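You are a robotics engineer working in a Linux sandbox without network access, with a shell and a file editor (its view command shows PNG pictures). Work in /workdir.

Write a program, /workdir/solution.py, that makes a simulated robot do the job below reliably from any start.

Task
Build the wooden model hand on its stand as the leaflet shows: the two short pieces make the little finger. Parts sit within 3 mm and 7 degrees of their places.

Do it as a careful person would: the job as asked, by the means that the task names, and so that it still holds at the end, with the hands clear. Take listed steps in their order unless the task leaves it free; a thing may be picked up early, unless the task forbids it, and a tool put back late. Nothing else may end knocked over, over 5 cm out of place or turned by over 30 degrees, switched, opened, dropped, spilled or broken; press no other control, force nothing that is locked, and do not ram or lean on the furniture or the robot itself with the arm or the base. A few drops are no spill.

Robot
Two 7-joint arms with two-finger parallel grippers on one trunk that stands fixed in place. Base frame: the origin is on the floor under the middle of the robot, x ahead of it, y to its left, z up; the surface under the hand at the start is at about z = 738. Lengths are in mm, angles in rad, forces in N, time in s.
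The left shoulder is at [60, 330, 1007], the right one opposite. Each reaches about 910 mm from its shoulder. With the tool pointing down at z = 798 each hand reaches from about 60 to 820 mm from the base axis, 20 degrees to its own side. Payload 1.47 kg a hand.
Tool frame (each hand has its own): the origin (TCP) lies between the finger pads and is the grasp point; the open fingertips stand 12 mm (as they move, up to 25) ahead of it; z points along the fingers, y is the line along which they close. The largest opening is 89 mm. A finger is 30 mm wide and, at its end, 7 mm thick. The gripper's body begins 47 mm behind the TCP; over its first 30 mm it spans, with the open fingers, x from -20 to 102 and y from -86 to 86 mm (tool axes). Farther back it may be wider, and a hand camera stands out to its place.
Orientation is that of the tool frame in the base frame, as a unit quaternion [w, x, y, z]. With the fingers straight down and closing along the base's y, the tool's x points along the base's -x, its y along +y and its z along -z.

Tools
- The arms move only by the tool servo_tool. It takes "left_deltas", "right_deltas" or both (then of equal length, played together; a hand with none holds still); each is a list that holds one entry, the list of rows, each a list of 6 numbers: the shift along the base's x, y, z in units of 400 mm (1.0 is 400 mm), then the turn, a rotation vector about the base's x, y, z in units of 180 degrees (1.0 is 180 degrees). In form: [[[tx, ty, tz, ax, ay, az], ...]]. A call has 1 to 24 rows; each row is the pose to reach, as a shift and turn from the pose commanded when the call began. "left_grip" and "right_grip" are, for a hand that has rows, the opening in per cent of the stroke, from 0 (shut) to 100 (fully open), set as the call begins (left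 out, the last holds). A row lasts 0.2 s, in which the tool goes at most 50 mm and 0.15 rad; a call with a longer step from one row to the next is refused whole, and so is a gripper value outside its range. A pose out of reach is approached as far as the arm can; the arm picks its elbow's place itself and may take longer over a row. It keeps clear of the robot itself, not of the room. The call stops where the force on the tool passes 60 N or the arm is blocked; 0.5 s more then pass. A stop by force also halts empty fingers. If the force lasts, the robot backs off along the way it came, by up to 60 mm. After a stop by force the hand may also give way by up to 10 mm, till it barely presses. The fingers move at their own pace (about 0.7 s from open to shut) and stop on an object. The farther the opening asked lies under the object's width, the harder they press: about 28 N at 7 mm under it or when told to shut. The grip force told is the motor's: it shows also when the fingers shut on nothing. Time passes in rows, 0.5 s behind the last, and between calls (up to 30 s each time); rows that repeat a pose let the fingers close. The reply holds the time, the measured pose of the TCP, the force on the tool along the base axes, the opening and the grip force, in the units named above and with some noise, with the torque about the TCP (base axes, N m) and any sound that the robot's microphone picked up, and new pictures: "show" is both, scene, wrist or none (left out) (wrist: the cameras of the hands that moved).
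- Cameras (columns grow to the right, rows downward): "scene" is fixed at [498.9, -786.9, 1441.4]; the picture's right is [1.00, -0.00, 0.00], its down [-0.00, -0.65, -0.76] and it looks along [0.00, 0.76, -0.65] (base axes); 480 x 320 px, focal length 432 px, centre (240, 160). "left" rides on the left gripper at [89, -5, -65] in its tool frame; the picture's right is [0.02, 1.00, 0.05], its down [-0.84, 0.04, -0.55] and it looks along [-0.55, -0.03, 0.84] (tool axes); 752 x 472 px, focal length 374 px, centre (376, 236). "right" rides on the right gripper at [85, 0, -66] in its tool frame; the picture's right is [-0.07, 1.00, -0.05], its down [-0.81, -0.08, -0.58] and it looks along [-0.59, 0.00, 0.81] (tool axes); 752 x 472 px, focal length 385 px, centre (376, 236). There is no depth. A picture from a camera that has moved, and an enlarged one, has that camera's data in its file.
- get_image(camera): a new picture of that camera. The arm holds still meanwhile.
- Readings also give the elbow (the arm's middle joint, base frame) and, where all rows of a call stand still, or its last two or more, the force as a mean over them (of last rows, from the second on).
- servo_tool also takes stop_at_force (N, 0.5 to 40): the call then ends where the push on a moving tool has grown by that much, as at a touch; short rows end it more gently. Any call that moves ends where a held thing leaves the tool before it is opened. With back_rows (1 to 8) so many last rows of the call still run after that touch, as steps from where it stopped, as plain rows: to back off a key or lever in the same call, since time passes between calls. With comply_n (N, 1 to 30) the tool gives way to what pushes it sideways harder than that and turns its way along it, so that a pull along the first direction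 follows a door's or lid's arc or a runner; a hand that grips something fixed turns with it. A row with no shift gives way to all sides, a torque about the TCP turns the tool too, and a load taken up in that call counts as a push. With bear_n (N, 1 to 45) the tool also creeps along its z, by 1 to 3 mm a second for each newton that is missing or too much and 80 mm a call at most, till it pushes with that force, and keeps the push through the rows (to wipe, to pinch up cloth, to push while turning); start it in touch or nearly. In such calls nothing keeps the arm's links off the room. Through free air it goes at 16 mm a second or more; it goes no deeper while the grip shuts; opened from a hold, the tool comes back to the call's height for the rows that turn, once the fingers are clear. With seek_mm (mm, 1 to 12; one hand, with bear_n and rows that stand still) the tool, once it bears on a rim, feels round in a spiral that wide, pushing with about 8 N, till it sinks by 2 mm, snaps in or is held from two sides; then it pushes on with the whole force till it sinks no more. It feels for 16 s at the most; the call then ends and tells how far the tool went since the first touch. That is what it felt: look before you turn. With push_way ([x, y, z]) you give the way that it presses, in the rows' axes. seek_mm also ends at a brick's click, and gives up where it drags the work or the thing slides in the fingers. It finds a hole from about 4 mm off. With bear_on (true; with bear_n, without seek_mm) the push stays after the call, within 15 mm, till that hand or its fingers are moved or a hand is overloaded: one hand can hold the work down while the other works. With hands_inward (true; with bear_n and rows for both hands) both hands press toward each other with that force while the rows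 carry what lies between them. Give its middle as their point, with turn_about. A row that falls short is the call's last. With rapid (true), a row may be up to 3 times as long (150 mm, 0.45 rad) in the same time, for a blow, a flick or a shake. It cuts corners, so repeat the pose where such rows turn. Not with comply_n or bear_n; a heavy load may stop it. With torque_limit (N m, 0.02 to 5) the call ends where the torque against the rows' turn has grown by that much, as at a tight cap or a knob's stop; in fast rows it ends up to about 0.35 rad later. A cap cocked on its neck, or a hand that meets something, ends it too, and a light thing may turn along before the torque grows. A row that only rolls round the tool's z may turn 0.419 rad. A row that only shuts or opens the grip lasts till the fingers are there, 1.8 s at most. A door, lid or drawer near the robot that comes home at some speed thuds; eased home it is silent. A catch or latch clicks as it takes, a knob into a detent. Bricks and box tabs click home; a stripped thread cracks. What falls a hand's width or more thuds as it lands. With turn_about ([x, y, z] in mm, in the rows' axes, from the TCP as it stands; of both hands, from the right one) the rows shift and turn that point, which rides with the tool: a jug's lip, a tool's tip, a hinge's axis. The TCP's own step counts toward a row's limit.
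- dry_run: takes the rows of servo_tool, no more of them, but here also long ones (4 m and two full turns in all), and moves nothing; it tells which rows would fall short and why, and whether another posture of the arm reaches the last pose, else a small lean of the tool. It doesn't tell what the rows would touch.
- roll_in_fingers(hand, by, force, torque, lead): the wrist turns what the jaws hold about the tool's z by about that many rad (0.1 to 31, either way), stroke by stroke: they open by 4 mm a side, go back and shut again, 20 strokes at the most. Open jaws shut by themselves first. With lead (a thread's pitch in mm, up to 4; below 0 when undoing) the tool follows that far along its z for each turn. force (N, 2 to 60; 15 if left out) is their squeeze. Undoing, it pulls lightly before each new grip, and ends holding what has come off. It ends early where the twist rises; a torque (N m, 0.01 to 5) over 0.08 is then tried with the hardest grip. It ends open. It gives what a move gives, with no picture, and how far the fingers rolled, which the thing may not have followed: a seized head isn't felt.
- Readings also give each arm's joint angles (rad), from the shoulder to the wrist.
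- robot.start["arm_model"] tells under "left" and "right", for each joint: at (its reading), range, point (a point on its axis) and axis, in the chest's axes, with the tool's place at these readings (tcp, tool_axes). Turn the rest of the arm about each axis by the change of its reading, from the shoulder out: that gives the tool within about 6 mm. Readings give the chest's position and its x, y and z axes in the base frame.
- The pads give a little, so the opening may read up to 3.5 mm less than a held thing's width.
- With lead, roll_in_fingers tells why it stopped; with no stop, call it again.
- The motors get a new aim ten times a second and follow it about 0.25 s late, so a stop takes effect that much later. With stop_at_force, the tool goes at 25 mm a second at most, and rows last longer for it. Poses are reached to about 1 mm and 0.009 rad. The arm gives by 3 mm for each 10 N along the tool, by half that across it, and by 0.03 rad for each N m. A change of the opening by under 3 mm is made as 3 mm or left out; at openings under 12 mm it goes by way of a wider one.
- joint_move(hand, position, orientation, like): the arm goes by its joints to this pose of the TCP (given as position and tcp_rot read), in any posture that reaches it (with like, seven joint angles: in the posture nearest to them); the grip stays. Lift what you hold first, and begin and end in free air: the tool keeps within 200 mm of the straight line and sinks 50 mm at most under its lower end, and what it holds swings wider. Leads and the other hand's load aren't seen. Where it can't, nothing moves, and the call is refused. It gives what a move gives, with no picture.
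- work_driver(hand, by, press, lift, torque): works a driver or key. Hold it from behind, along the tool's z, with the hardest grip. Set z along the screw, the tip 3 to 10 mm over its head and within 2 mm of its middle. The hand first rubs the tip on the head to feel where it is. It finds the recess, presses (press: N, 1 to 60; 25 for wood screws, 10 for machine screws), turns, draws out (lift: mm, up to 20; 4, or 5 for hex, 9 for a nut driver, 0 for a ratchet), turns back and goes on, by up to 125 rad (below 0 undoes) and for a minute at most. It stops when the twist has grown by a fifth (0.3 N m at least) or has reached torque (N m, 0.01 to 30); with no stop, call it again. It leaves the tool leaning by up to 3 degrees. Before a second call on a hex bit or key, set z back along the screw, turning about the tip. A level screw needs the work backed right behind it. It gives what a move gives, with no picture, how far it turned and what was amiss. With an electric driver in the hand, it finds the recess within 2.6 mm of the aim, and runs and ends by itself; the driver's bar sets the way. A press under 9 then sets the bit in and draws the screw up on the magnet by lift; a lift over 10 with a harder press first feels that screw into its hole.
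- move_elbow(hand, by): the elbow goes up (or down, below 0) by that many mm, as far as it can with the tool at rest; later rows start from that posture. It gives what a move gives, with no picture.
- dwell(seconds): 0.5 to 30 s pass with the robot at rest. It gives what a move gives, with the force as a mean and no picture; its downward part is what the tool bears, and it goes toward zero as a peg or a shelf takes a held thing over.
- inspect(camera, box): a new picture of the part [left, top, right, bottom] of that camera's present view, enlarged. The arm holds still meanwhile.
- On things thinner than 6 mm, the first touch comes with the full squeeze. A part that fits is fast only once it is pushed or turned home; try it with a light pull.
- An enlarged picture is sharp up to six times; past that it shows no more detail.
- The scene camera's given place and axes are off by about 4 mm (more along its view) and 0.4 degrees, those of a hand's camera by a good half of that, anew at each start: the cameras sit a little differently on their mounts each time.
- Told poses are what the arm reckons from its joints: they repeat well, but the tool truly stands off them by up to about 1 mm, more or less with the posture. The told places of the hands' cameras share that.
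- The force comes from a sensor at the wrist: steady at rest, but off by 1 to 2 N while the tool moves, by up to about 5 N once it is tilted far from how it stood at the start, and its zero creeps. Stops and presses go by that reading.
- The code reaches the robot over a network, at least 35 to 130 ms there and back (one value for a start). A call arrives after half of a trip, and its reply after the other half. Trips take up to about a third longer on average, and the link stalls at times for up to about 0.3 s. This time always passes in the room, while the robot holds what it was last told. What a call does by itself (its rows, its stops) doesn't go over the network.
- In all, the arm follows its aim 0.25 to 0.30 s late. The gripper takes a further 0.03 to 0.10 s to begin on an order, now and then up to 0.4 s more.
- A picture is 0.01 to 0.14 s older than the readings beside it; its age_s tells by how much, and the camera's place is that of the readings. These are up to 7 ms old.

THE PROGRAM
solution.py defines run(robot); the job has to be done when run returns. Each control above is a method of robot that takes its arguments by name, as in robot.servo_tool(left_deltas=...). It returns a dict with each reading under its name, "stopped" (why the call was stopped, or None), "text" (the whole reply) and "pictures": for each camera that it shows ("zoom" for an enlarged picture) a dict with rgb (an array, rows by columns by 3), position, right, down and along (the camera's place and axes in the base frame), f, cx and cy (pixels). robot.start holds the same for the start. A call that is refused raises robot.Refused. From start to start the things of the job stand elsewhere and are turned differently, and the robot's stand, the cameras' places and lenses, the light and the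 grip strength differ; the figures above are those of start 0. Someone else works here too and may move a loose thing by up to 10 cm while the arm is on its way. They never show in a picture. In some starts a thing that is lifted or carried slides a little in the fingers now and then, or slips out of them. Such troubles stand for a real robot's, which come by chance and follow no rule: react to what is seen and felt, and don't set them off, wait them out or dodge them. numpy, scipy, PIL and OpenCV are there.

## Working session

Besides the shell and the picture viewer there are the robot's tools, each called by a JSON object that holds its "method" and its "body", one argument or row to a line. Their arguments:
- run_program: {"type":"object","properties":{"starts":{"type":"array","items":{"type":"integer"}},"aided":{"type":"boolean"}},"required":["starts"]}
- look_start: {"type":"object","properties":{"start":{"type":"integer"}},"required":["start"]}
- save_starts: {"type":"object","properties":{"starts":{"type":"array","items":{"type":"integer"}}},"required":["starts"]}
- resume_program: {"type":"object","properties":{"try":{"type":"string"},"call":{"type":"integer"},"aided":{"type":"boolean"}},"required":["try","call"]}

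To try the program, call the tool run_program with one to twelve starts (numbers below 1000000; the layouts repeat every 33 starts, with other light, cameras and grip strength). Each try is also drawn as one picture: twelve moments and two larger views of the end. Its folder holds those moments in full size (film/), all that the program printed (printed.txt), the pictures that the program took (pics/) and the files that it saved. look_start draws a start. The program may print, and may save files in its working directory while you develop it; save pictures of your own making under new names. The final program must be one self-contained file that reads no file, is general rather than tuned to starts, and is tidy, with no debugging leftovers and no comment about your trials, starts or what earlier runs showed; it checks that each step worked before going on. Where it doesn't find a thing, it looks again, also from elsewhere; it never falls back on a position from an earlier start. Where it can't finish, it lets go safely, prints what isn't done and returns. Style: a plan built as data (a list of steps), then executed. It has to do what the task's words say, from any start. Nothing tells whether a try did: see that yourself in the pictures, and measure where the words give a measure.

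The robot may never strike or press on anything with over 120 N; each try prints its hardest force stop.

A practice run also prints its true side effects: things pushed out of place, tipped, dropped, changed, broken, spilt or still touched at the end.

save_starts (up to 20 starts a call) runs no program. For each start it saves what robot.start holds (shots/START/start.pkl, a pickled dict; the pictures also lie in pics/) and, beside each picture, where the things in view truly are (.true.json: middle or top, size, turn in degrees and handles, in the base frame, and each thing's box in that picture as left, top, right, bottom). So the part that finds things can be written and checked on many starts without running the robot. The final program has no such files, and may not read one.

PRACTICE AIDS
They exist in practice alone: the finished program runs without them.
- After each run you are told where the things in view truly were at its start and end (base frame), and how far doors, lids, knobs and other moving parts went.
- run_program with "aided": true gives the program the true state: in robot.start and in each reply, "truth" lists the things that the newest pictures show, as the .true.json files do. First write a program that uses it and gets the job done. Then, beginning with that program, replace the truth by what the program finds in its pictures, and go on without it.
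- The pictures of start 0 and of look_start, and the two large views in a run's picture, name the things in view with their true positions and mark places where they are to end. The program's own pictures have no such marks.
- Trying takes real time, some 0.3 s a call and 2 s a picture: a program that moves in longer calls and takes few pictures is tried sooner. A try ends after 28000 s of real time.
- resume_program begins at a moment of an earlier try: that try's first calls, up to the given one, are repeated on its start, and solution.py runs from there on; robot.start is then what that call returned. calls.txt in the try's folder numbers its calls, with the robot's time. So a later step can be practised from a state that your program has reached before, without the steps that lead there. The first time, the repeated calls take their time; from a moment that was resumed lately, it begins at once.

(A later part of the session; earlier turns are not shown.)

View /workdir/dev/sheet.png

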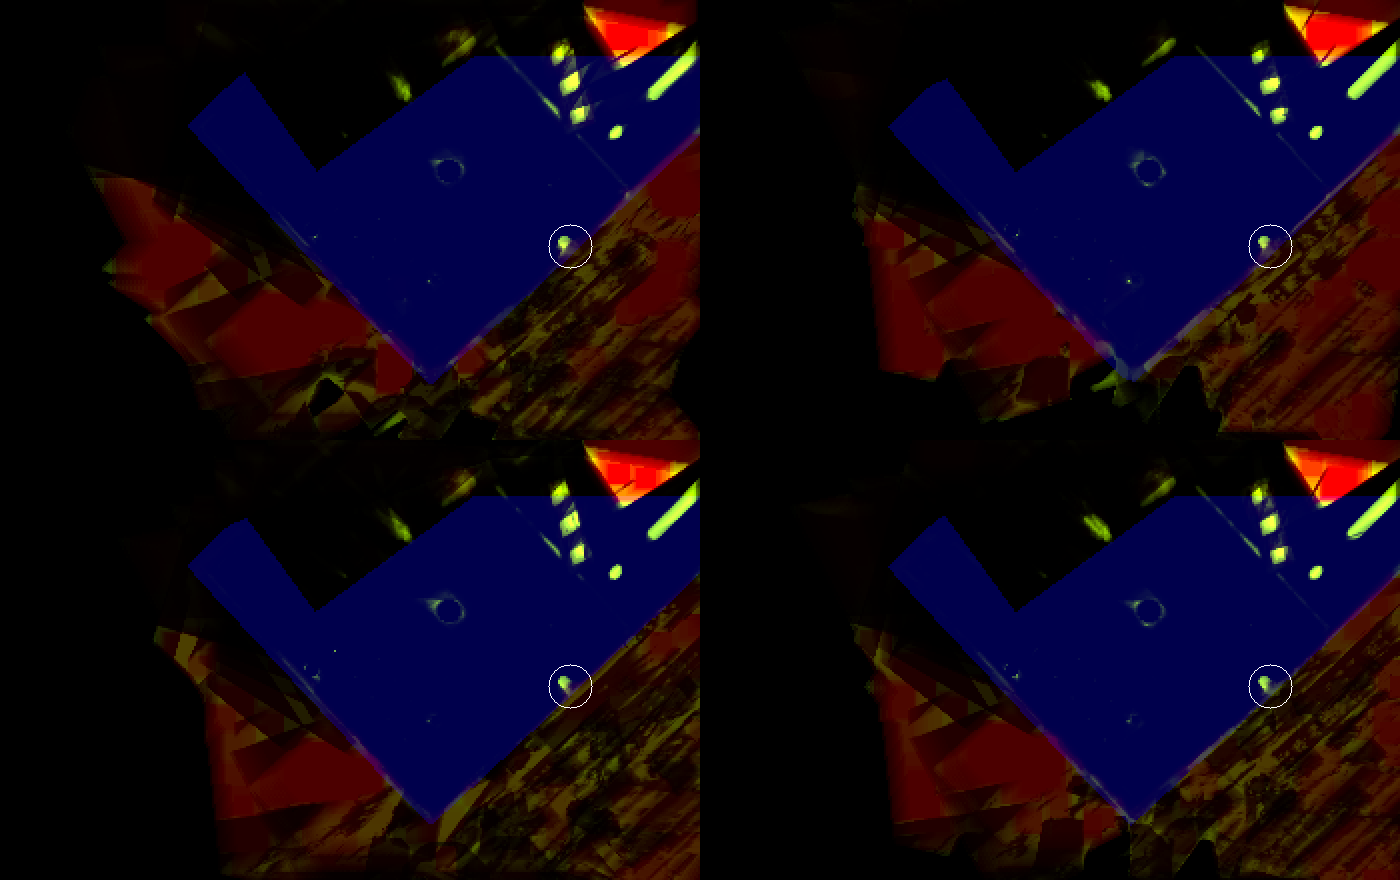

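```bash
cd /workdir && grep " near " runs/031_start424/printed.txt | sed -E 's/ t[0-9]+ c[0-9]+\]/]/; s/ +/ /g' | head -40; grep -n "^SEEN\|^SURE" src/*.py; python /tmp/b.py 031_start401 "(775,-354)" "long joint"; grep " near " runs/031_start401/printed.txt | sed -E 's/ t[0-9]+ c[0-9]+\]/]/; s/ +/ /g' | head -40
```

```text
[199] near rrl long joint [ 573. -334. 749.] False 0.65
[199] near rrl long joint [ 573. -334. 749.] False 0.63
[206] near rrrl short tip [ 945. -448. 746.] False 0.59
[304] near rrrl long tip [ 945. -469. 747.] False 0.57
[313] near rrrl long tip [ 950. -446. 747.] False 0.57
[370] near rrrl short tip [ 890. -539. 748.] False 0.48
[378] near rrrl long tip [ 950. -446. 747.] False 0.56
[385] near rrrl short tip [ 941. -465. 747.] False 0.57
[435] near rrrl short tip [ 941. -465. 747.] False 0.57
[444] near rrrl short tip [ 945. -448. 746.] False 0.59
[449] near rrl long joint [ 573. -334. 749.] False 0.64
[449] near rrl long joint [ 574. -334. 749.] False 0.54
[497] near rrrl short tip [ 941. -465. 747.] False 0.57
[506] near rrrl short tip [ 944. -448. 746.] False 0.57
[583] near rrl long joint [ 573. -334. 749.] False 0.63
[709] near rrrl long tip [ 945. -469. 747.] False 0.58
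[763] near rrrl short tip [ 941. -465. 747.] False 0.59
[772] near rrrl long tip [ 950. -446. 747.] False 0.57
[785] near rrl long joint [ 573. -334. 749.] False 0.64
[785] near rrl long joint [ 574. -333. 749.] False 0.55
[824] near rrl long joint [ 573. -334. 749.] False 0.64
[824] near rrl long joint [ 573. -334. 749.] False 0.63
[889] near rrrl short tip [ 935. -583. 746.] False 0.46
[904] near rrrl short tip [ 949. -313. 768.] True 0.45
src/c_vision.py:186:SEEN, SURE = 0.35, 0.68
612 11 rank 2 d 2.23606797749979 top [ True] wood [1.]
     0.59 0.15 0.45 -51 [ 778.1  -351.72  761.68]
     0.62 0.22 0.51 -48 [ 790.01 -359.44  747.47]
     0.72 0.28 0.62 -30 [ 785.51 -350.29  747.76]
     0.77 0.5 0.88 29 [ 785.56 -350.13  748.08]
     0.69 0.52 0.89 34 [ 785.27 -349.91  748.1 ]
676 11 rank 2 d 14.317821063276353 top [ True] wood [1.]
     0.46 0.21 0.45 -84 [ 788.37 -347.29  762.09]
     0.59 0.2 0.45 -92 [ 791.17 -360.26  747.42]
     0.73 0.29 0.66 -44 [ 786.13 -351.3   748.44]
     0.79 0.53 0.92 60 [ 785.21 -349.5   748.44]
     0.71 0.53 0.91 56 [ 785.2  -349.44  748.48]
741 11 rank 2 d 10.816653826391969 top [ True] wood [1.]
     0.43 0.26 0.46 -39 [ 788.86 -348.46  762.81]
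     0.62 0.27 0.48 -38 [ 792.33 -362.66  747.63]
     0.75 0.19 0.58 -55 [ 788.2  -352.73  747.84]
     0.81 0.54 0.93 42 [ 785.41 -349.85  747.88]
     0.72 0.53 0.92 39 [ 785.39 -349.79  747.87]
805 11 rank 2 d 10.816653826391969 top [ True] wood [1.]
     0.62 0.17 0.44 -63 [ 780.41 -351.19  762.2 ]
     0.59 0.21 0.46 -61 [ 790.24 -360.62  747.7 ]
     0.72 0.21 0.6 -54 [ 787.35 -352.41  748.23]
     0.8 0.54 0.92 46 [ 785.35 -349.8   748.  ]
     0.71 0.53 0.91 43 [ 785.25 -349.8   747.9 ]
873 11 rank 2 d 6.082762530298219 top [ True] wood [1.]
     0.62 0.18 0.46 -65 [ 776.81 -352.74  762.52]
     0.6 0.25 0.46 -48 [ 788.82 -353.58  748.44]
     0.72 0.28 0.66 -37 [ 785.88 -351.18  747.95]
     0.78 0.54 0.92 53 [ 785.19 -349.65  747.92]
     0.74 0.54 0.92 53 [ 785.17 -349.59  747.97]
[55] near llr long joint [503. 190. 762.] True 0.81
[55] near llr long joint [503. 190. 762.] True 0.81
[210] near rrrl short tip [ 780. -349. 748.] False 0.64
[210] near rrrl long joint [ 786. -349. 748.] False 0.55
[210] near rrrl long joint [ 786. -349. 748.] False 0.54
[217] near rrrl long tip [ 952. -392. 748.] False 0.50
[310] near rrrl short tip [ 780. -350. 748.] False 0.45
[310] near rrrl long joint [ 786. -350. 748.] False 0.54
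[310] near rrrl long joint [ 786. -349. 748.] False 0.53
[373] near rrrl long joint [ 786. -349. 748.] False 0.55
[373] near rrrl long joint [ 786. -349. 748.] False 0.48
[373] near rrrl long joint [ 786. -349. 748.] False 0.52
[437] near rrrl long joint [ 786. -349. 748.] False 0.56
[437] near rrrl long joint [ 787. -349. 748.] False 0.46
[437] near rrrl long joint [ 786. -349. 748.] False 0.55
[502] near rrrl long tip [ 952. -392. 748.] False 0.51
[573] near rrrl long tip [ 774. -353. 748.] False 0.50
[573] near rrrl long joint [ 786. -350. 748.] False 0.53
[573] near rrrl long joint [ 786. -349. 748.] False 0.53
[629] near rrrl short tip [ 781. -350. 748.] False 0.46
[629] near rrrl long joint [ 786. -350. 748.] False 0.54
[629] near rrrl long joint [ 786. -349. 748.] False 0.54
[700] near rrrl short tip [ 781. -351. 748.] False 0.46
[700] near rrrl long joint [ 786. -350. 748.] False 0.55
[700] near rrrl long joint [ 786. -349. 748.] False 0.55
[766] near rrrl long joint [ 786. -349. 748.] False 0.57
[766] near rrrl long joint [ 786. -349. 748.] False 0.56
[896] near rrrl long tip [ 952. -392. 747.] False 0.58
[910] near rrrl long joint [ 786. -349. 748.] False 0.55
[910] near rrrl long joint [ 786. -349. 748.] False 0.48
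[910] near rrrl long joint [ 786. -349. 748.] False 0.54
```

View /workdir/runs/031_start401/film.png

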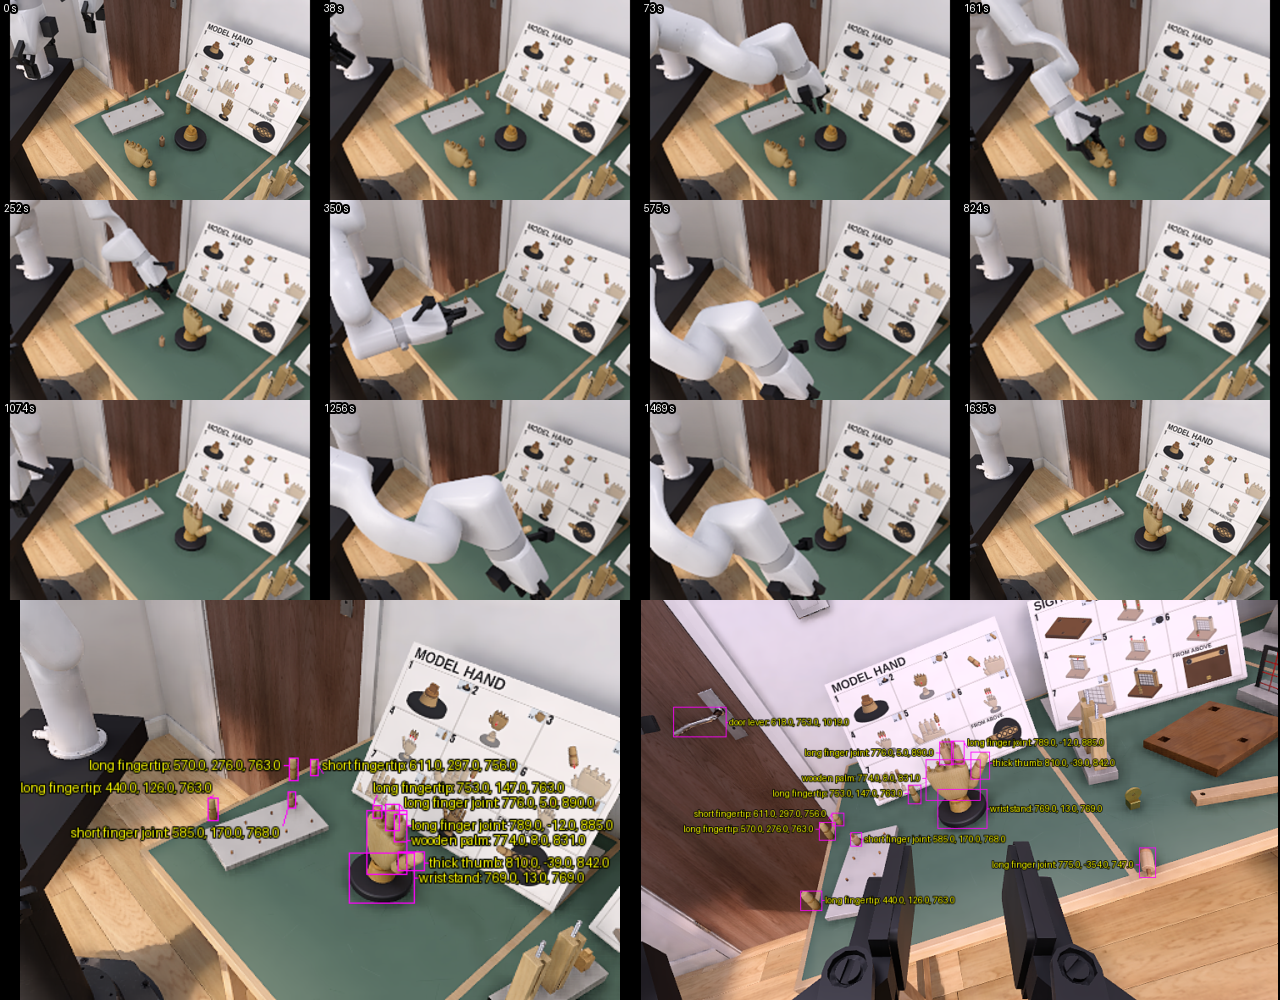

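```bash
cd /workdir && python dev/show.py 031_start401:373:766 031_start424:199:785; sed -n 60,260p src/c_vision.py
```

```text
373 match [('long joint', np.float64(0.55))] [[0.2, 0.2, 0.2], [0.3, 0.1, 0.2], [-0.4, 0.1, -0.5]]
766 match [('long joint', np.float64(0.57))] [[0.2, -0.0, 0.2], [0.1, 0.1, 0.1], [-0.1, 0.3, -0.6]]
199 match [('long joint', np.float64(0.65))] [[0.5, 0.1, -0.1], [-0.1, 0.1, 0.0], [-0.4, -0.2, 0.2]]
785 match [('long joint', np.float64(0.64))] [[0.6, 0.0, -0.0], [-0.1, 0.1, 0.1], [-0.5, -0.1, 0.1]]
    def pose(self):
        trim = self.optics.trim[self.camera]
        return shift(self.slack) @ self.told @ shift(trim[:3]) @ turn(trim[3:])

    def stuffs(self):
        """Masks of wood, of the green mat, and of other pale and dark things."""
        wood = (self.warmth > 0.065) & (self.redness > -0.01)
        mat = (self.redness < min(0.33 * np.percentile(self.redness, 4), -0.01)) & ~wood & ~self.glare
        dark = self.light < 0.5 * np.percentile(self.light, 98)
        other = ~wood & ~mat
        masks = np.dstack([wood, mat, other & ~dark, other & dark])
        return np.float32(masks & (self.hidden == 0)[..., None])

    def project(self, points):
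        """Pixels and depths of points given in the base frame."""
        pose = self.pose
        local = (points - pose[:3, 3]) @ pose[:3, :3]
        depth = np.maximum(local[..., 2], 1.0)
        return self.middle + self.f * local[..., :2] / depth[..., None], depth

    def read(self, image, pixels, outside=0, smooth=False):
        """The image's values at these pixels."""
        return ndimage.map_coordinates(image, [pixels[..., 1], pixels[..., 0]],
                                       order=int(smooth), cval=outside)

    def wood_shown(self, points):
        """For each point: 1 if the picture shows wood at its place, -1 if something else, 0 if it is hidden."""
        pixels = self.project(points)[0]
        wooden = (self.read(self.warmth, pixels) > 0.04) | (self.read(self.light, pixels) > 240)
        return np.where(wooden, 1, -1) * (self.read(self.hidden, pixels, 1) == 0)

    def paint(self, mask, points, margin=0.0):
        """Fills the outline of a convex solid, widened by a margin in mm."""
        pixels, depth = self.project(points)
        if depth.min() > 1:
            hull = cv2.convexHull(np.int32(np.clip(np.round(pixels), -20000, 20000)))
            cv2.fillConvexPoly(mask, hull, 1)
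            if margin:
                width = int(min(2 * margin * self.f / depth.mean(), 3000)) + 1
                cv2.polylines(mask, [hull], True, 1, width)

    def depth_of(self, solid):
        return self.project(solid.points.mean(0))[1]

    def cover(self, solids, margin=0.0):
        """The mask of what the wooden ones of these solids cover."""
        mask = np.zeros_like(self.hidden)
        for solid in solids:
            if solid.look != "dark":
                self.paint(mask, solid.points, margin)
        return mask

    def surroundings(self, part, parts):
        """Masks of what may stand in front of the part, and of the other parts behind it."""
        depth = max(map(self.depth_of, part.solids(self.optics.scale)))
        solids = [s for other in set(parts) - {part} for s in other.solids(self.optics.scale)]
        return (self.cover([s for s in solids if self.depth_of(s) < depth], 0.7) | self.hidden,
                self.cover([s for s in solids if self.depth_of(s) >= depth], 0.7))

    def rim(self, points):
        """Points along a convex solid's outline, and the outward normals in the picture."""
        pixels, depth = self.project(points)
        order = cv2.convexHull(np.float32(pixels), returnPoints=False)[:, 0]
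        order = np.r_[order, order[0]]
        sides = np.diff(pixels[order], axis=0)
        ends = np.r_[0, np.cumsum(np.linalg.norm(sides, axis=1) + 1e-9)]
        step = max(2.0, self.f / depth.mean(), ends[-1] / 150)
        at = np.arange(step / 2, ends[-1], step)
        side = np.searchsorted(ends, at) - 1
        share = ((at - ends[side]) / (ends[side + 1] - ends[side]))[:, None]
        found = points[order[side]] * (1 - share) + points[order[side + 1]] * share
        return found, unit(sides[side][:, ::-1] * [1, -1])

    def outline(self, part, surroundings, reach):
        """The part's outline as far as it is in sight: points, normals and looks."""
        solids = part.solids(self.optics.scale)
        rims = [self.rim(solid.points) for solid in solids]
        points, normals = (np.vstack(column) for column in zip(*rims))
        looks = np.concatenate([[s.look] * len(rim[0]) for s, rim in zip(solids, rims)])
        pixels, depth = self.project(points)
        front, behind = surroundings
        beyond = pixels + 2.5 * normals
        far = beyond + ((reach + 1.5) * self.f / depth)[:, None] * normals
        clear = (self.read(front, beyond, 1) | self.read(front, pixels - normals, 1)) == 0
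        clear &= self.read(behind, beyond) <= self.read(behind, far)
        clear &= (self.read(self.cover(solids), pixels + 1.5 * normals) == 0) | np.isin(looks, ("peg", "tenon"))
        return points[clear], normals[clear], looks[clear]

    def edges(self, part, surroundings, reach):
        """Seeks the picture's edges within reach (mm) of the part's outline."""
        points, normals, looks = self.outline(part, surroundings, reach)
        if not len(points):
            return None
        pixels, depth = self.project(points)
        grain = depth / self.f
        span = int(np.clip(reach / grain.mean(), 2, 120)) + 1
        steps = np.arange(-span - 2, span + 3)
        line = pixels[:, None] + steps[:, None] * normals[:, None]
        values = np.array([self.read(image, line, np.nan, True)
                           for image in (self.warmth, self.redness, self.light)])
        values[:, self.read(self.hidden, line) > 0] = np.nan
        warmth, redness, light = values[0], values[1], values[2] + 20
        colour = np.array([warmth * light, 1.5 * redness * light, 0.2 * light])
        change = np.linalg.norm(colour[..., 1:-3] - colour[..., 3:-1]
                                + 0.5 * (colour[..., :-4] - colour[..., 4:]), axis=0)
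        middle, before, after = change[:, 1:-1], change[:, :-2], change[:, 2:]
        warmer, redder, lighter = (v[:, 1:-5] - v[:, 5:-1] for v in (warmth, redness, 0.2 * np.log(light)))
        wood = warmth > 0.055
        dark, pegs = (looks == "dark")[:, None], (looks == "peg")[:, None] & wood[:, 5:-1]
        cue = np.select([dark, pegs], [redder - lighter, warmer - lighter], warmer)
        contrast = middle / light[:, 3:-3]
        peak = (middle >= before) & (middle > after) & (contrast > 0.045)
        wooden = ndimage.maximum_filter1d((warmth > 0.04) | (light > 250), 5, mode="nearest", origin=2)[:, 1:-5]
        peak &= np.where(dark | pegs, cue > 0.02, wooden)
        merit = np.where(peak, np.minimum(contrast, 0.1) + np.clip(cue, 0, 0.15), 0)
        best = (np.arange(len(points)), np.argmax(merit * np.exp(-(steps[3:-3] / span) ** 2), 1))
        bend = np.minimum(before[best] - 2 * middle[best] + after[best], -1e-9)
        offset = steps[3:-3][best[1]] + 0.5 * (before[best] - after[best]) / bend
        trust = np.where(merit[best] > 0, np.clip(cue[best] / 0.06, 0.3, 1), 0)
        expected = np.where(wood[:, span + 5] & wood[:, span] & (looks == "wood"), 0.3, 1.0)
        planes = np.c_[normals, -np.sum(normals * (pixels - self.middle), 1) / self.f]
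        gap = np.where(trust > 0, offset, 0) * grain / np.linalg.norm(planes, axis=1)
        return Edges(points, unit(planes) @ self.pose[:3, :3].T, gap, grain, trust,
                     np.maximum(expected, trust))


SEEN, SURE = 0.35, 0.68

# How far a part may be from where it is believed to be: shifts, then turns, in its own axes.
FIXED = np.full(6, 1e-4)
UPRIGHT = np.array([20, 20, 1.0, 1e-4, 1e-4, 0.5])
STEADY = np.array([0.2, 0.2, 0.2, 0.005, 0.005, 0.005])
SLID = np.array([4, 0.2, 4, 0.005, 0.1, 0.005])
SWUNG = np.array([4, 4, 4, 0.05, 0.1, 0.05])
RELEASED = np.array([4, 4, 4, 0.02, 0.02, 0.02])
MOUNTED = np.array([4, 4, 2, 0.01, 0.01, 0.05])
UNTURNED = np.array([4, 4, 2, 0.01, 0.01, 1e-4])
OPTICS_SPREAD = {"scale": [0.05], "left": [2.0] * 3 + [0.004] * 3, "right": [2.0] * 3 + [0.004] * 3,
                 "scene": [5.0] * 3 + [0.008] * 3}


def fit(parts, views, spread=UPRIGHT, reaches=(6, 4, 2.5, 1.5, 1), around=(), calibrate=()):
    """Moves the parts till their outlines lie on the pictures' edges.

    spread tells how far a part may shift and turn (its own axes). calibrate names what
    else is fitted: the kit's "scale" and the seats of cameras. Each part's support
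    becomes the share of its outline that was found; its evidence also grows with the length.
    """
    if not views:
        return
    optics = views[0].optics
    cameras = list(optics.trim)
    size = 6 * len(parts)
    trims = size + 1
    slacks = trims + 6 * len(cameras)
    spreads = np.concatenate([np.broadcast_to(spread, (len(parts), 6)).ravel(),
                              *(np.multiply(OPTICS_SPREAD[name], 1 if name in calibrate else 1e-4)
                                for name in ("scale", *cameras)),
                              np.repeat([view.doubt for view in views], 3)])
    spreads[[6 * p + 5 for p, part in enumerate(parts) if part.kind in PIECES]] = 1e-4
    gone = np.zeros(len(spreads))
    gone[trims:slacks] = np.concatenate([optics.trim[c] * (c in calibrate) for c in cameras])
    for view in views:
        view.slack = np.zeros(3)
    surroundings = {}
    for reach in reaches:
        normal = np.diag(spreads ** -2.0)
        pull = -gone / spreads ** 2
        tally = np.zeros((len(parts), 2))
        pivots = [part.middle(optics.scale) for part in parts]
        for v, view in enumerate(views):
            eye, axes = view.pose[:3, 3], view.pose[:3, :3]
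            for p, part in enumerate(parts):
                if (v, p) not in surroundings or len(parts) > 1:
                    surroundings[v, p] = view.surroundings(part, [*parts, *around])
                edges = view.edges(part, surroundings[v, p], reach)
                if edges is None:
                    continue
                points, planes, gap, grain, trust, expected = edges
                tally[p] += trust @ np.exp(-(gap / (0.6 + 0.7 * grain)) ** 2), expected.sum()
                weight = trust / ((0.3 + grain) * (1 + (gap / (0.35 * reach + 0.5 * grain)) ** 2)) ** 2
                own = part.pose[:3, :3]
                slope = np.c_[planes @ own, np.cross(points - pivots[p], planes) @ own,
                              np.sum(planes * (points - part.pose[:3, 3]), 1),
                              -planes @ axes, -np.cross(points - eye, planes) @ axes, -planes]
                trim = trims + 6 * cameras.index(view.camera)
                at = np.r_[6 * p:6 * p + 6, size, trim:trim + 6, slacks + 3 * v:slacks + 3 * v + 3]
                normal[np.ix_(at, at)] += slope.T @ (slope * weight[:, None])
                pull[at] += slope.T @ (weight * gap)
        change = np.linalg.solve(normal, pull)
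        gone += change
        for p, part in enumerate(parts):
            part.pose = nudged(part.pose, *change[6 * p:6 * p + 6].reshape(2, 3) @ part.pose[:3, :3].T, pivots[p])
            part.support, part.evidence = tally[p, 0] / (tally[p, 1] + 5), tally[p] @ [1, -0.4]
        optics.scale *= 1 + change[size]
        for camera, step in zip(cameras, change[trims:slacks].reshape(-1, 6)):
            optics.trim[camera] += step
        for view, step in zip(views, change[slacks:].reshape(-1, 3)):
            view.slack = view.slack + step
```

View /workdir/dev/sheet.png

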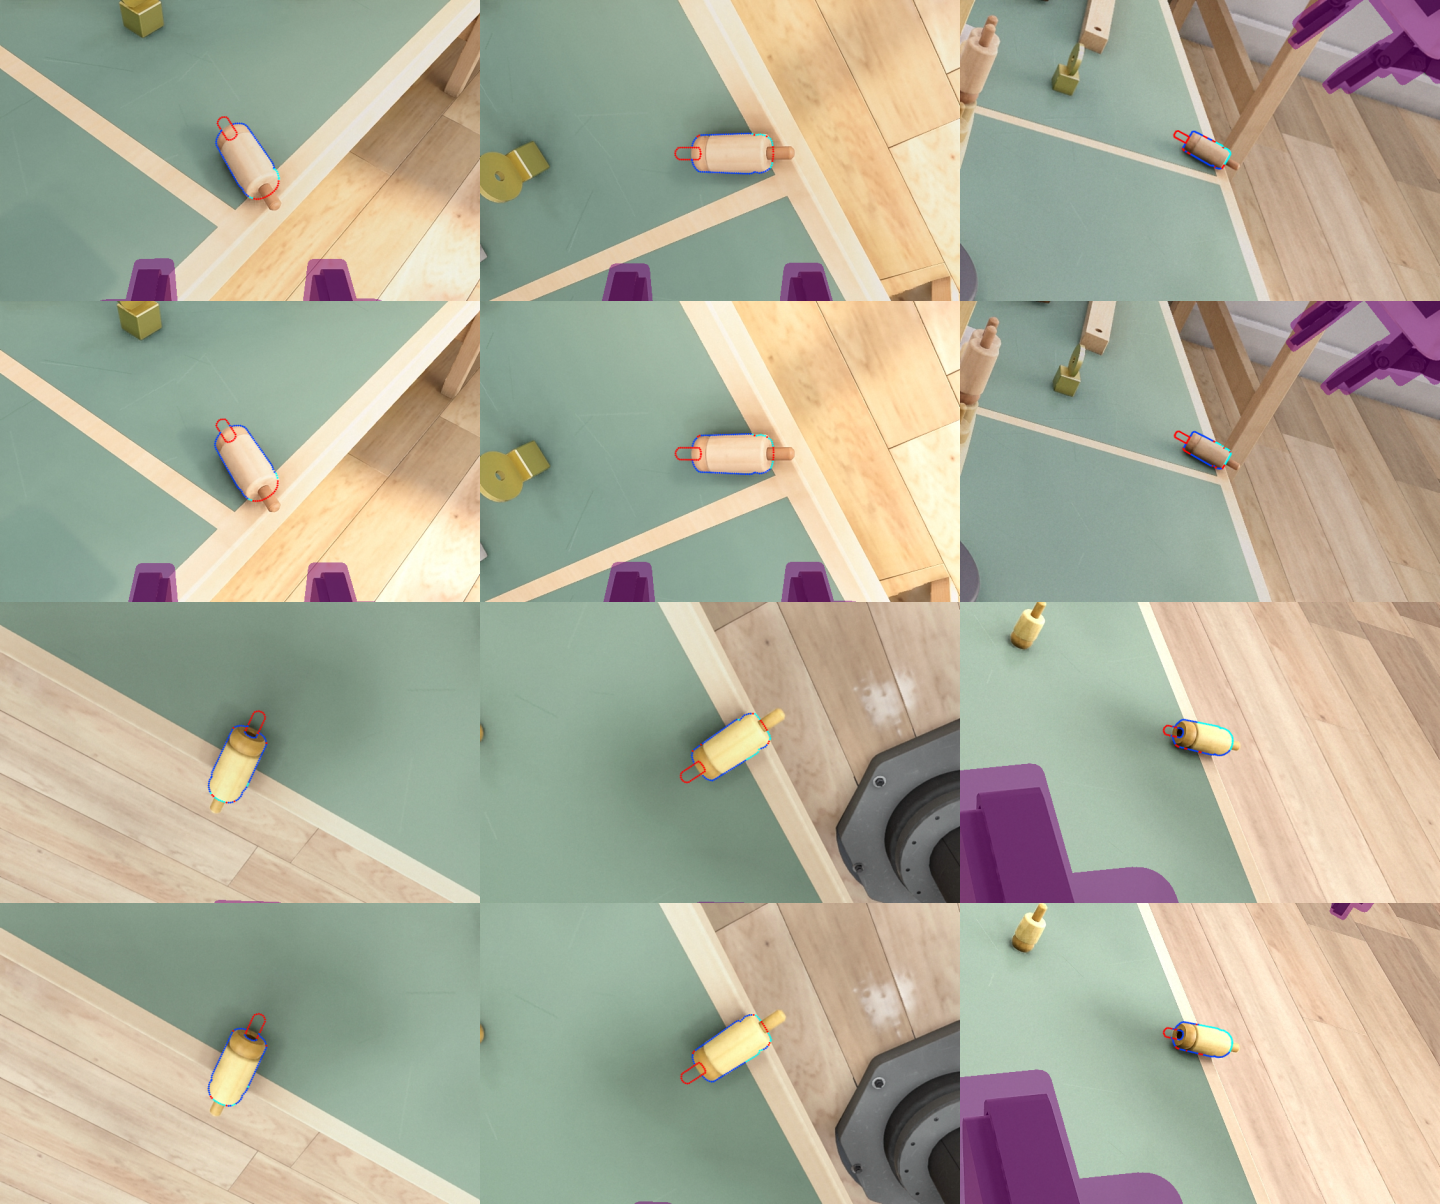

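```bash
cd /workdir && cat src/a_geometry.py src/b_shapes.py; sed -n 1,60p src/c_vision.py
```

```text
"""Builds the wooden model hand on its stand.

The parts are found by fitting their outlines to pictures from several sides.
Grasps and paths are searched with a model of the arms and of what stands on
the table. Lengths are in mm, angles in rad; a pose is a 4 x 4 matrix.
"""
import contextlib
import functools
import itertools
from collections import Counter, namedtuple

import cv2
import numpy as np
from scipy import ndimage
from scipy.sparse.csgraph import dijkstra
from scipy.spatial import ConvexHull
from scipy.spatial.transform import Rotation

# ---------------------------------------------------------------- geometry

X, Y, Z = np.eye(3)


def first(candidates):
    """The first candidate that is not empty, or None."""
    return next(filter(None, candidates), None)


def unit(v):
    return v / np.maximum(np.linalg.norm(v, axis=-1, keepdims=True), 1e-9)


def shift(v):
    pose = np.eye(4)
    pose[:3, 3] = v
    return pose


def turn(rotvec):
    pose = np.eye(4)
    pose[:3, :3] = cv2.Rodrigues(np.array(rotvec, float))[0]
    return pose


def inverse(pose):
    return np.linalg.inv(pose)


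def carry(pose, points):
    return np.asarray(points, float) @ pose[:3, :3].T + pose[:3, 3]


def nudged(pose, move, rotvec=(0, 0, 0), about=None):
    """The pose turned about a point (its origin by default) and moved, in base axes."""
    about = pose[:3, 3] if about is None else about
    return shift(about + move) @ turn(rotvec) @ shift(-about) @ pose


def between(a, b):
    """The shift and the rotation vector that lead from pose a to pose b."""
    return b[:3, 3] - a[:3, 3], Rotation.from_matrix(b[:3, :3] @ a[:3, :3].T).as_rotvec()


def distance(a, b):
    return float(np.linalg.norm(b[:3, 3] - a[:3, 3]))


def angle(u, v):
    return float(np.arccos(np.clip(unit(u) @ unit(v), -1, 1)))


def heading(v):
    return float(np.arctan2(v[1], v[0]))


def corners(low, high):
    return np.array(list(itertools.product(*zip(low, high))), float)


def lattice(low, high, step):
    axes = [np.arange(np.floor(a / step), np.ceil(b / step) + 1) * step for a, b in zip(low, high)]
    return np.stack(np.meshgrid(*axes, indexing="ij"), -1).reshape(-1, len(axes))


# ------------------------------------------------------ shapes of the parts
# Every part is a union of convex solids, at the kit's nominal size, with its
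# origin in the middle of its underside. The true size is measured as a factor.

Solid = namedtuple("Solid", "points look")


def loft(sections, power=2.0, count=40):
    """Points of oval sections, each given as (half width, half depth, height)."""
    a = np.linspace(0, 2 * np.pi, count, endpoint=False)
    c, s = (np.sign(v) * np.abs(v) ** (2 / power) for v in (np.cos(a), np.sin(a)))
    return np.vstack([np.c_[w * c, d * s, np.full(count, z)] for w, d, z in sections])


def turned(profile, place=np.eye(4), look="wood"):
    return Solid(carry(place, loft([(r, r, z) for r, z in profile])), look)


PEG_LENGTH = 11.5
TENON_LENGTH = 16.0


def peg(place):
    return turned([(2.9, 0), (2.9, 10.2), (1.7, PEG_LENGTH)], place, "peg")


def ball(r):
    return turned([(r - 2.35, 0), (r - 1.05, 2), (r - 0.45, 4.2), (r - 1.2, 8)])


def joint(r, length):
    body = [(r - 0.3, 8), (r, 9.2), (0.94 * r, length - 1.2), (0.82 * r, length)]
    return [ball(r), turned(body), peg(shift(length * Z))]


def fingertip(r, waist, length):
    lower = [(r - 0.3, 8), (r, 9.2), (0.945 * r, waist - 1), (0.87 * r, waist)]
    ring = [(0.9 * r, waist), (0.875 * r, waist + 2), (0.825 * r, waist + 5)]
    upper = [(0.885 * r, waist + 5), (0.92 * r, waist + 6), (0.82 * r, length - 0.34 * r),
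             (0.68 * r, length - 0.11 * r), (0.4 * r, length)]
    return [ball(r), turned(lower), turned(ring), turned(upper)]


SEATS = {
    "wrist": shift([0, 0, 46.2]),
    "thumb": shift([-50, 0, 36.6]) @ turn(-np.radians(35) * Y),
    "index": shift([-33, 0, 78.5]),
    "middle": shift([-11, 0, 83.5]),
    "ring": shift([11, 0, 79.5]),
    "little": shift([32.5, 0, 73.5]),
    "long joint": shift([0, 0, 35.4]),
    "short joint": shift([0, 0, 23.5]),
}
FINGERS = ("index", "middle", "ring", "little")


def palm():
    body = [(21.1, 12.6, 0), (23.8, 14.9, 2), (32.7, 16.7, 18), (40, 16, 36),
            (43.7, 13.5, 60), (42.8, 11.6, 70), (40.5, 9.3, 72)]
    root = [(7.1, -30), (12.6, -18), (11.8, -1.5), (10.7, 0)]
    knuckle = [(10.3, -12), (9.5, -0.9), (8.2, 0)]
    solids = [Solid(loft(body, 3.4), "wood"), turned(root, SEATS["thumb"]), peg(SEATS["thumb"])]
    for finger in FINGERS:
        solids += [turned(knuckle, SEATS[finger]), peg(SEATS[finger])]
    return solids


def stand():
    tenon = np.vstack([corners([-11.15, -5.1, 46], [11.15, 5.1, 61.3]),
                       corners([-9.9, -4, 46], [9.9, 4, 62.2])])
    return [turned([(52.5, 0), (55, 2.5), (55, 12.8), (53.9, 15.1)], look="dark"),
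            turned([(24.4, 16), (20.8, 34.9), (17, 37)]),
            turned([(16, 37), (19, 42), (18.2, 44.6), (17.4, 46.2)]),
            Solid(tenon, "tenon")]


SHAPES = {
    "stand": stand(),
    "palm": palm(),
    "thumb": fingertip(11.5, 28.5, 56),
    "long joint": joint(9.3, 35.4),
    "short joint": joint(8.1, 23.5),
    "long tip": fingertip(8.6, 24.8, 49.1),
    "short tip": fingertip(7.5, 18.5, 36.2),
}
HEIGHT = {kind: max(s.points[:, 2].max() for s in solids) for kind, solids in SHAPES.items()}
RADIUS = {kind: max(s.points[:, 1].max() for s in solids) for kind, solids in SHAPES.items()}


def sampled(solids, step=2.5):
    """Points on a shape's skin, and a few in its wood and in the air around it."""
    points = np.vstack([solid.points for solid in solids])
    grid = lattice(points.min(0) - 9, points.max(0) + 9, step)
    height, normal = np.full(len(grid), np.inf), np.zeros_like(grid)
    wooden = np.zeros(len(grid), bool)
    for solid in solids:
        faces = ConvexHull(solid.points).equations
        near = np.flatnonzero(np.all((grid > solid.points.min(0) - 9)
                                     & (grid < solid.points.max(0) + 9), 1))
        over = np.float32(grid[near]) @ np.float32(faces[:, :3].T) + np.float32(faces[:, 3])
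        closer = over.max(1) < height[near]
        height[near[closer]] = over.max(1)[closer]
        normal[near[closer]] = faces[over.argmax(1)[closer], :3]
        wooden[near[closer]] = solid.look != "dark"
    shell = np.abs(height) < 0.5 * step
    some = np.random.default_rng(0).permutation
    return (grid[shell] - height[shell, None] * normal[shell],
            some(grid[wooden & (height < -1)])[:150],
            some(grid[wooden & (height > 4) & (height < 9)])[:200])


SKIN, INSIDE, AROUND = (dict(zip(SHAPES, clouds)) for clouds in zip(*map(sampled, SHAPES.values())))
AROUND["stand"] = AROUND["stand"][AROUND["stand"][:, 2] < 36]  # the palm may be on it
BOX = {kind: np.array([[skin.min(0), skin.max(0)]]) for kind, skin in SKIN.items()}
PIECES = ("thumb", "long joint", "short joint", "long tip", "short tip")


class Part:
    """A part of the kit where it is believed to be, with the pieces that are built onto it."""

    def __init__(self, kind, pose, built=()):
        self.kind = kind
        self.pose = pose
        self.built = list(built)
        self.support = self.evidence = self.merit = 0.0

    @property
    def upright(self):
        return self.pose[2, 2] > 0.7

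    @property
    def missing(self):
        """Whether the pictures show its outline's place, but not the outline."""
        return self.support < 0.28 and self.evidence < -8

    def copy(self):
        return Part(self.kind, self.pose, self.built)

    def members(self):
        return [(self.kind, np.eye(4))] + [(step.kind, step.seat) for step in self.built]

    def solids(self, scale):
        """Its solids in the base frame, without the pegs that pieces cover."""
        taken = np.array([carry(step.seat, 7 * Z) for step in self.built]).reshape(-1, 3)
        solids = [(carry(seat, points), look) for kind, seat in self.members() for points, look in SHAPES[kind]]
        return [Solid(carry(self.pose, scale * points), look) for points, look in solids
                if look != "peg" or np.all(np.linalg.norm(taken - points.mean(0), axis=1) > 2)]

    def points(self, clouds, scale):
        return np.vstack([carry(self.pose, scale * carry(seat, clouds[kind]))
                          for kind, seat in self.members()])

    def middle(self, scale):
        return carry(self.pose, HEIGHT[self.kind] * scale / 2 * Z)

    def sphere(self, scale):
        """The middle and the radius of what a close-up of it should show."""
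        return self.middle(scale), 15 + 0.6 * HEIGHT[self.kind]

    def seat(self, step, scale):
        """The pose in which the step's part sits on this one."""
        return self.pose @ shift((scale - 1) * step.seat[:3, 3]) @ step.seat


# ---------------------------------------------------------------- the plan

Step = namedtuple("Step", "name kind seat")

PLAN = [
    Step("palm", "palm", SEATS["wrist"]),
    Step("thumb", "thumb", SEATS["thumb"]),
    Step("index finger's joint", "long joint", SEATS["index"]),
    Step("middle finger's joint", "long joint", SEATS["middle"]),
    Step("ring finger's joint", "long joint", SEATS["ring"]),
    Step("little finger's joint", "short joint", SEATS["little"]),
    Step("index finger's tip", "long tip", SEATS["index"] @ SEATS["long joint"]),
    Step("middle finger's tip", "long tip", SEATS["middle"] @ SEATS["long joint"]),
    Step("ring finger's tip", "long tip", SEATS["ring"] @ SEATS["long joint"]),
    Step("little finger's tip", "short tip", SEATS["little"] @ SEATS["short joint"]),
]


# ----------------------------------------------------- shape of the gripper

def finger_reach(opening):
    """How far the fingertips stand ahead of the TCP."""
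    return np.sqrt(55.0 ** 2 - (opening / 2 - 8.7) ** 2) - 30.0


def finger_boxes(opening):
    """Pads, ribs and links of both fingers as (low, high) corners in the tool frame."""
    y, tip = opening / 2, finger_reach(opening)
    one = np.array([
        [[-15.5, y, tip - 40], [15.5, y + 7, tip]],
        [[-8, y + 2, tip - 50], [8, y + 14, tip - 9]],
        [[-15, min(y + 4, 20), -50], [15, y + 17, tip - 40]],
        [[-7, y + 14, -50], [7, y + 30, tip - 45]],
    ])
    other = one.copy()
    other[:, :, 1] = -one[:, ::-1, 1]
    return np.stack([one, other], 1).reshape(-1, 2, 3)


BODY_BOXES = np.array([
    [[-22, -52, -85], [22, 52, -47]],
    [[-37, -52, -160], [37, 52, -85]],
    [[-58, -18, -122], [-32, 18, -84]],
    [[70, -21, -104], [114, 21, -60]],
    [[30, -15, -135], [95, 15, -90]],
    [[-45, -45, -260], [45, 45, -160]],
], float)


@functools.lru_cache
def hand_boxes(opening):
    wide = opening / 2 + 42
    return np.vstack([finger_boxes(opening), [[[-10, -wide, -88], [10, wide, -42]]], BODY_BOXES])


# ------------------------------------------------------------------ vision

class Optics:
    """What the pictures have taught: the kit's size and how each camera really sits."""

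    def __init__(self):
        self.gains = {name: np.ones(3) for name in ("left", "right", "scene")}
        self.reset()

    def reset(self):
        self.scale = 1.0
        self.trim = {name: np.zeros(6) for name in self.gains}

    def balance(self, camera, rgb):
        """Takes the brightest things in a whole picture as white."""
        pixels = cv2.blur(np.float32(rgb), (3, 3))[::4, ::4].reshape(-1, 3) + 1
        white = np.median(pixels[pixels.min(1) >= np.percentile(pixels.min(1), 95)], 0)
        self.gains[camera] = np.clip(white[1] / white, 0.9, 1.1)


# Outline points, the normals of the planes through them and the camera, how far out
# along those the edge lies, mm per pixel, how sure the edge is and how sure it should be.
Edges = namedtuple("Edges", "points planes gap grain trust expected")


def camera_pose(picture):
    pose = shift(picture["position"])
    pose[:3, :3] = np.array([picture[k] for k in ("right", "down", "along")]).T
    return pose


class View:
    """One picture, with its colour maps and a mask of what hides the table."""

    def __init__(self, picture, camera, optics):
        self.camera, self.optics = camera, optics
        self.told = camera_pose(picture)
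        self.f = picture["f"]
        self.middle = np.array([picture["cx"], picture["cy"]]) - 0.5
        self.rgb = picture["rgb"]
        r, g, b = cv2.split(cv2.GaussianBlur(np.float32(self.rgb * optics.gains[camera]), (0, 0), 0.9))
        total = r + g + b + 60
        self.warmth = (1.3 * r - 0.3 * g - b) / total
        self.redness = (r - g) / total
        self.light = (r + g + b) / 3
        self.glare = cv2.blur(self.rgb[..., 0], (3, 3)) > 240
        self.hidden = np.zeros(r.shape, np.uint8)
        self.slack = np.zeros(3)
        self.doubt = 0.4
        self.mend_glare()

    def mend_glare(self):
        """Gives overexposed patches the colour of wood where wood surrounds them."""
        patches, count = ndimage.label(self.glare & (self.warmth < 0.09))
        borders = cv2.dilate(np.float32(patches), None) * (patches == 0)
        wooden = ndimage.sum((self.warmth >= 0.09) - 0.22, borders, np.arange(count + 1)) > 0
        self.warmth[wooden[patches] & (patches > 0)] = 0.12

    @property
    def pose(self):
```

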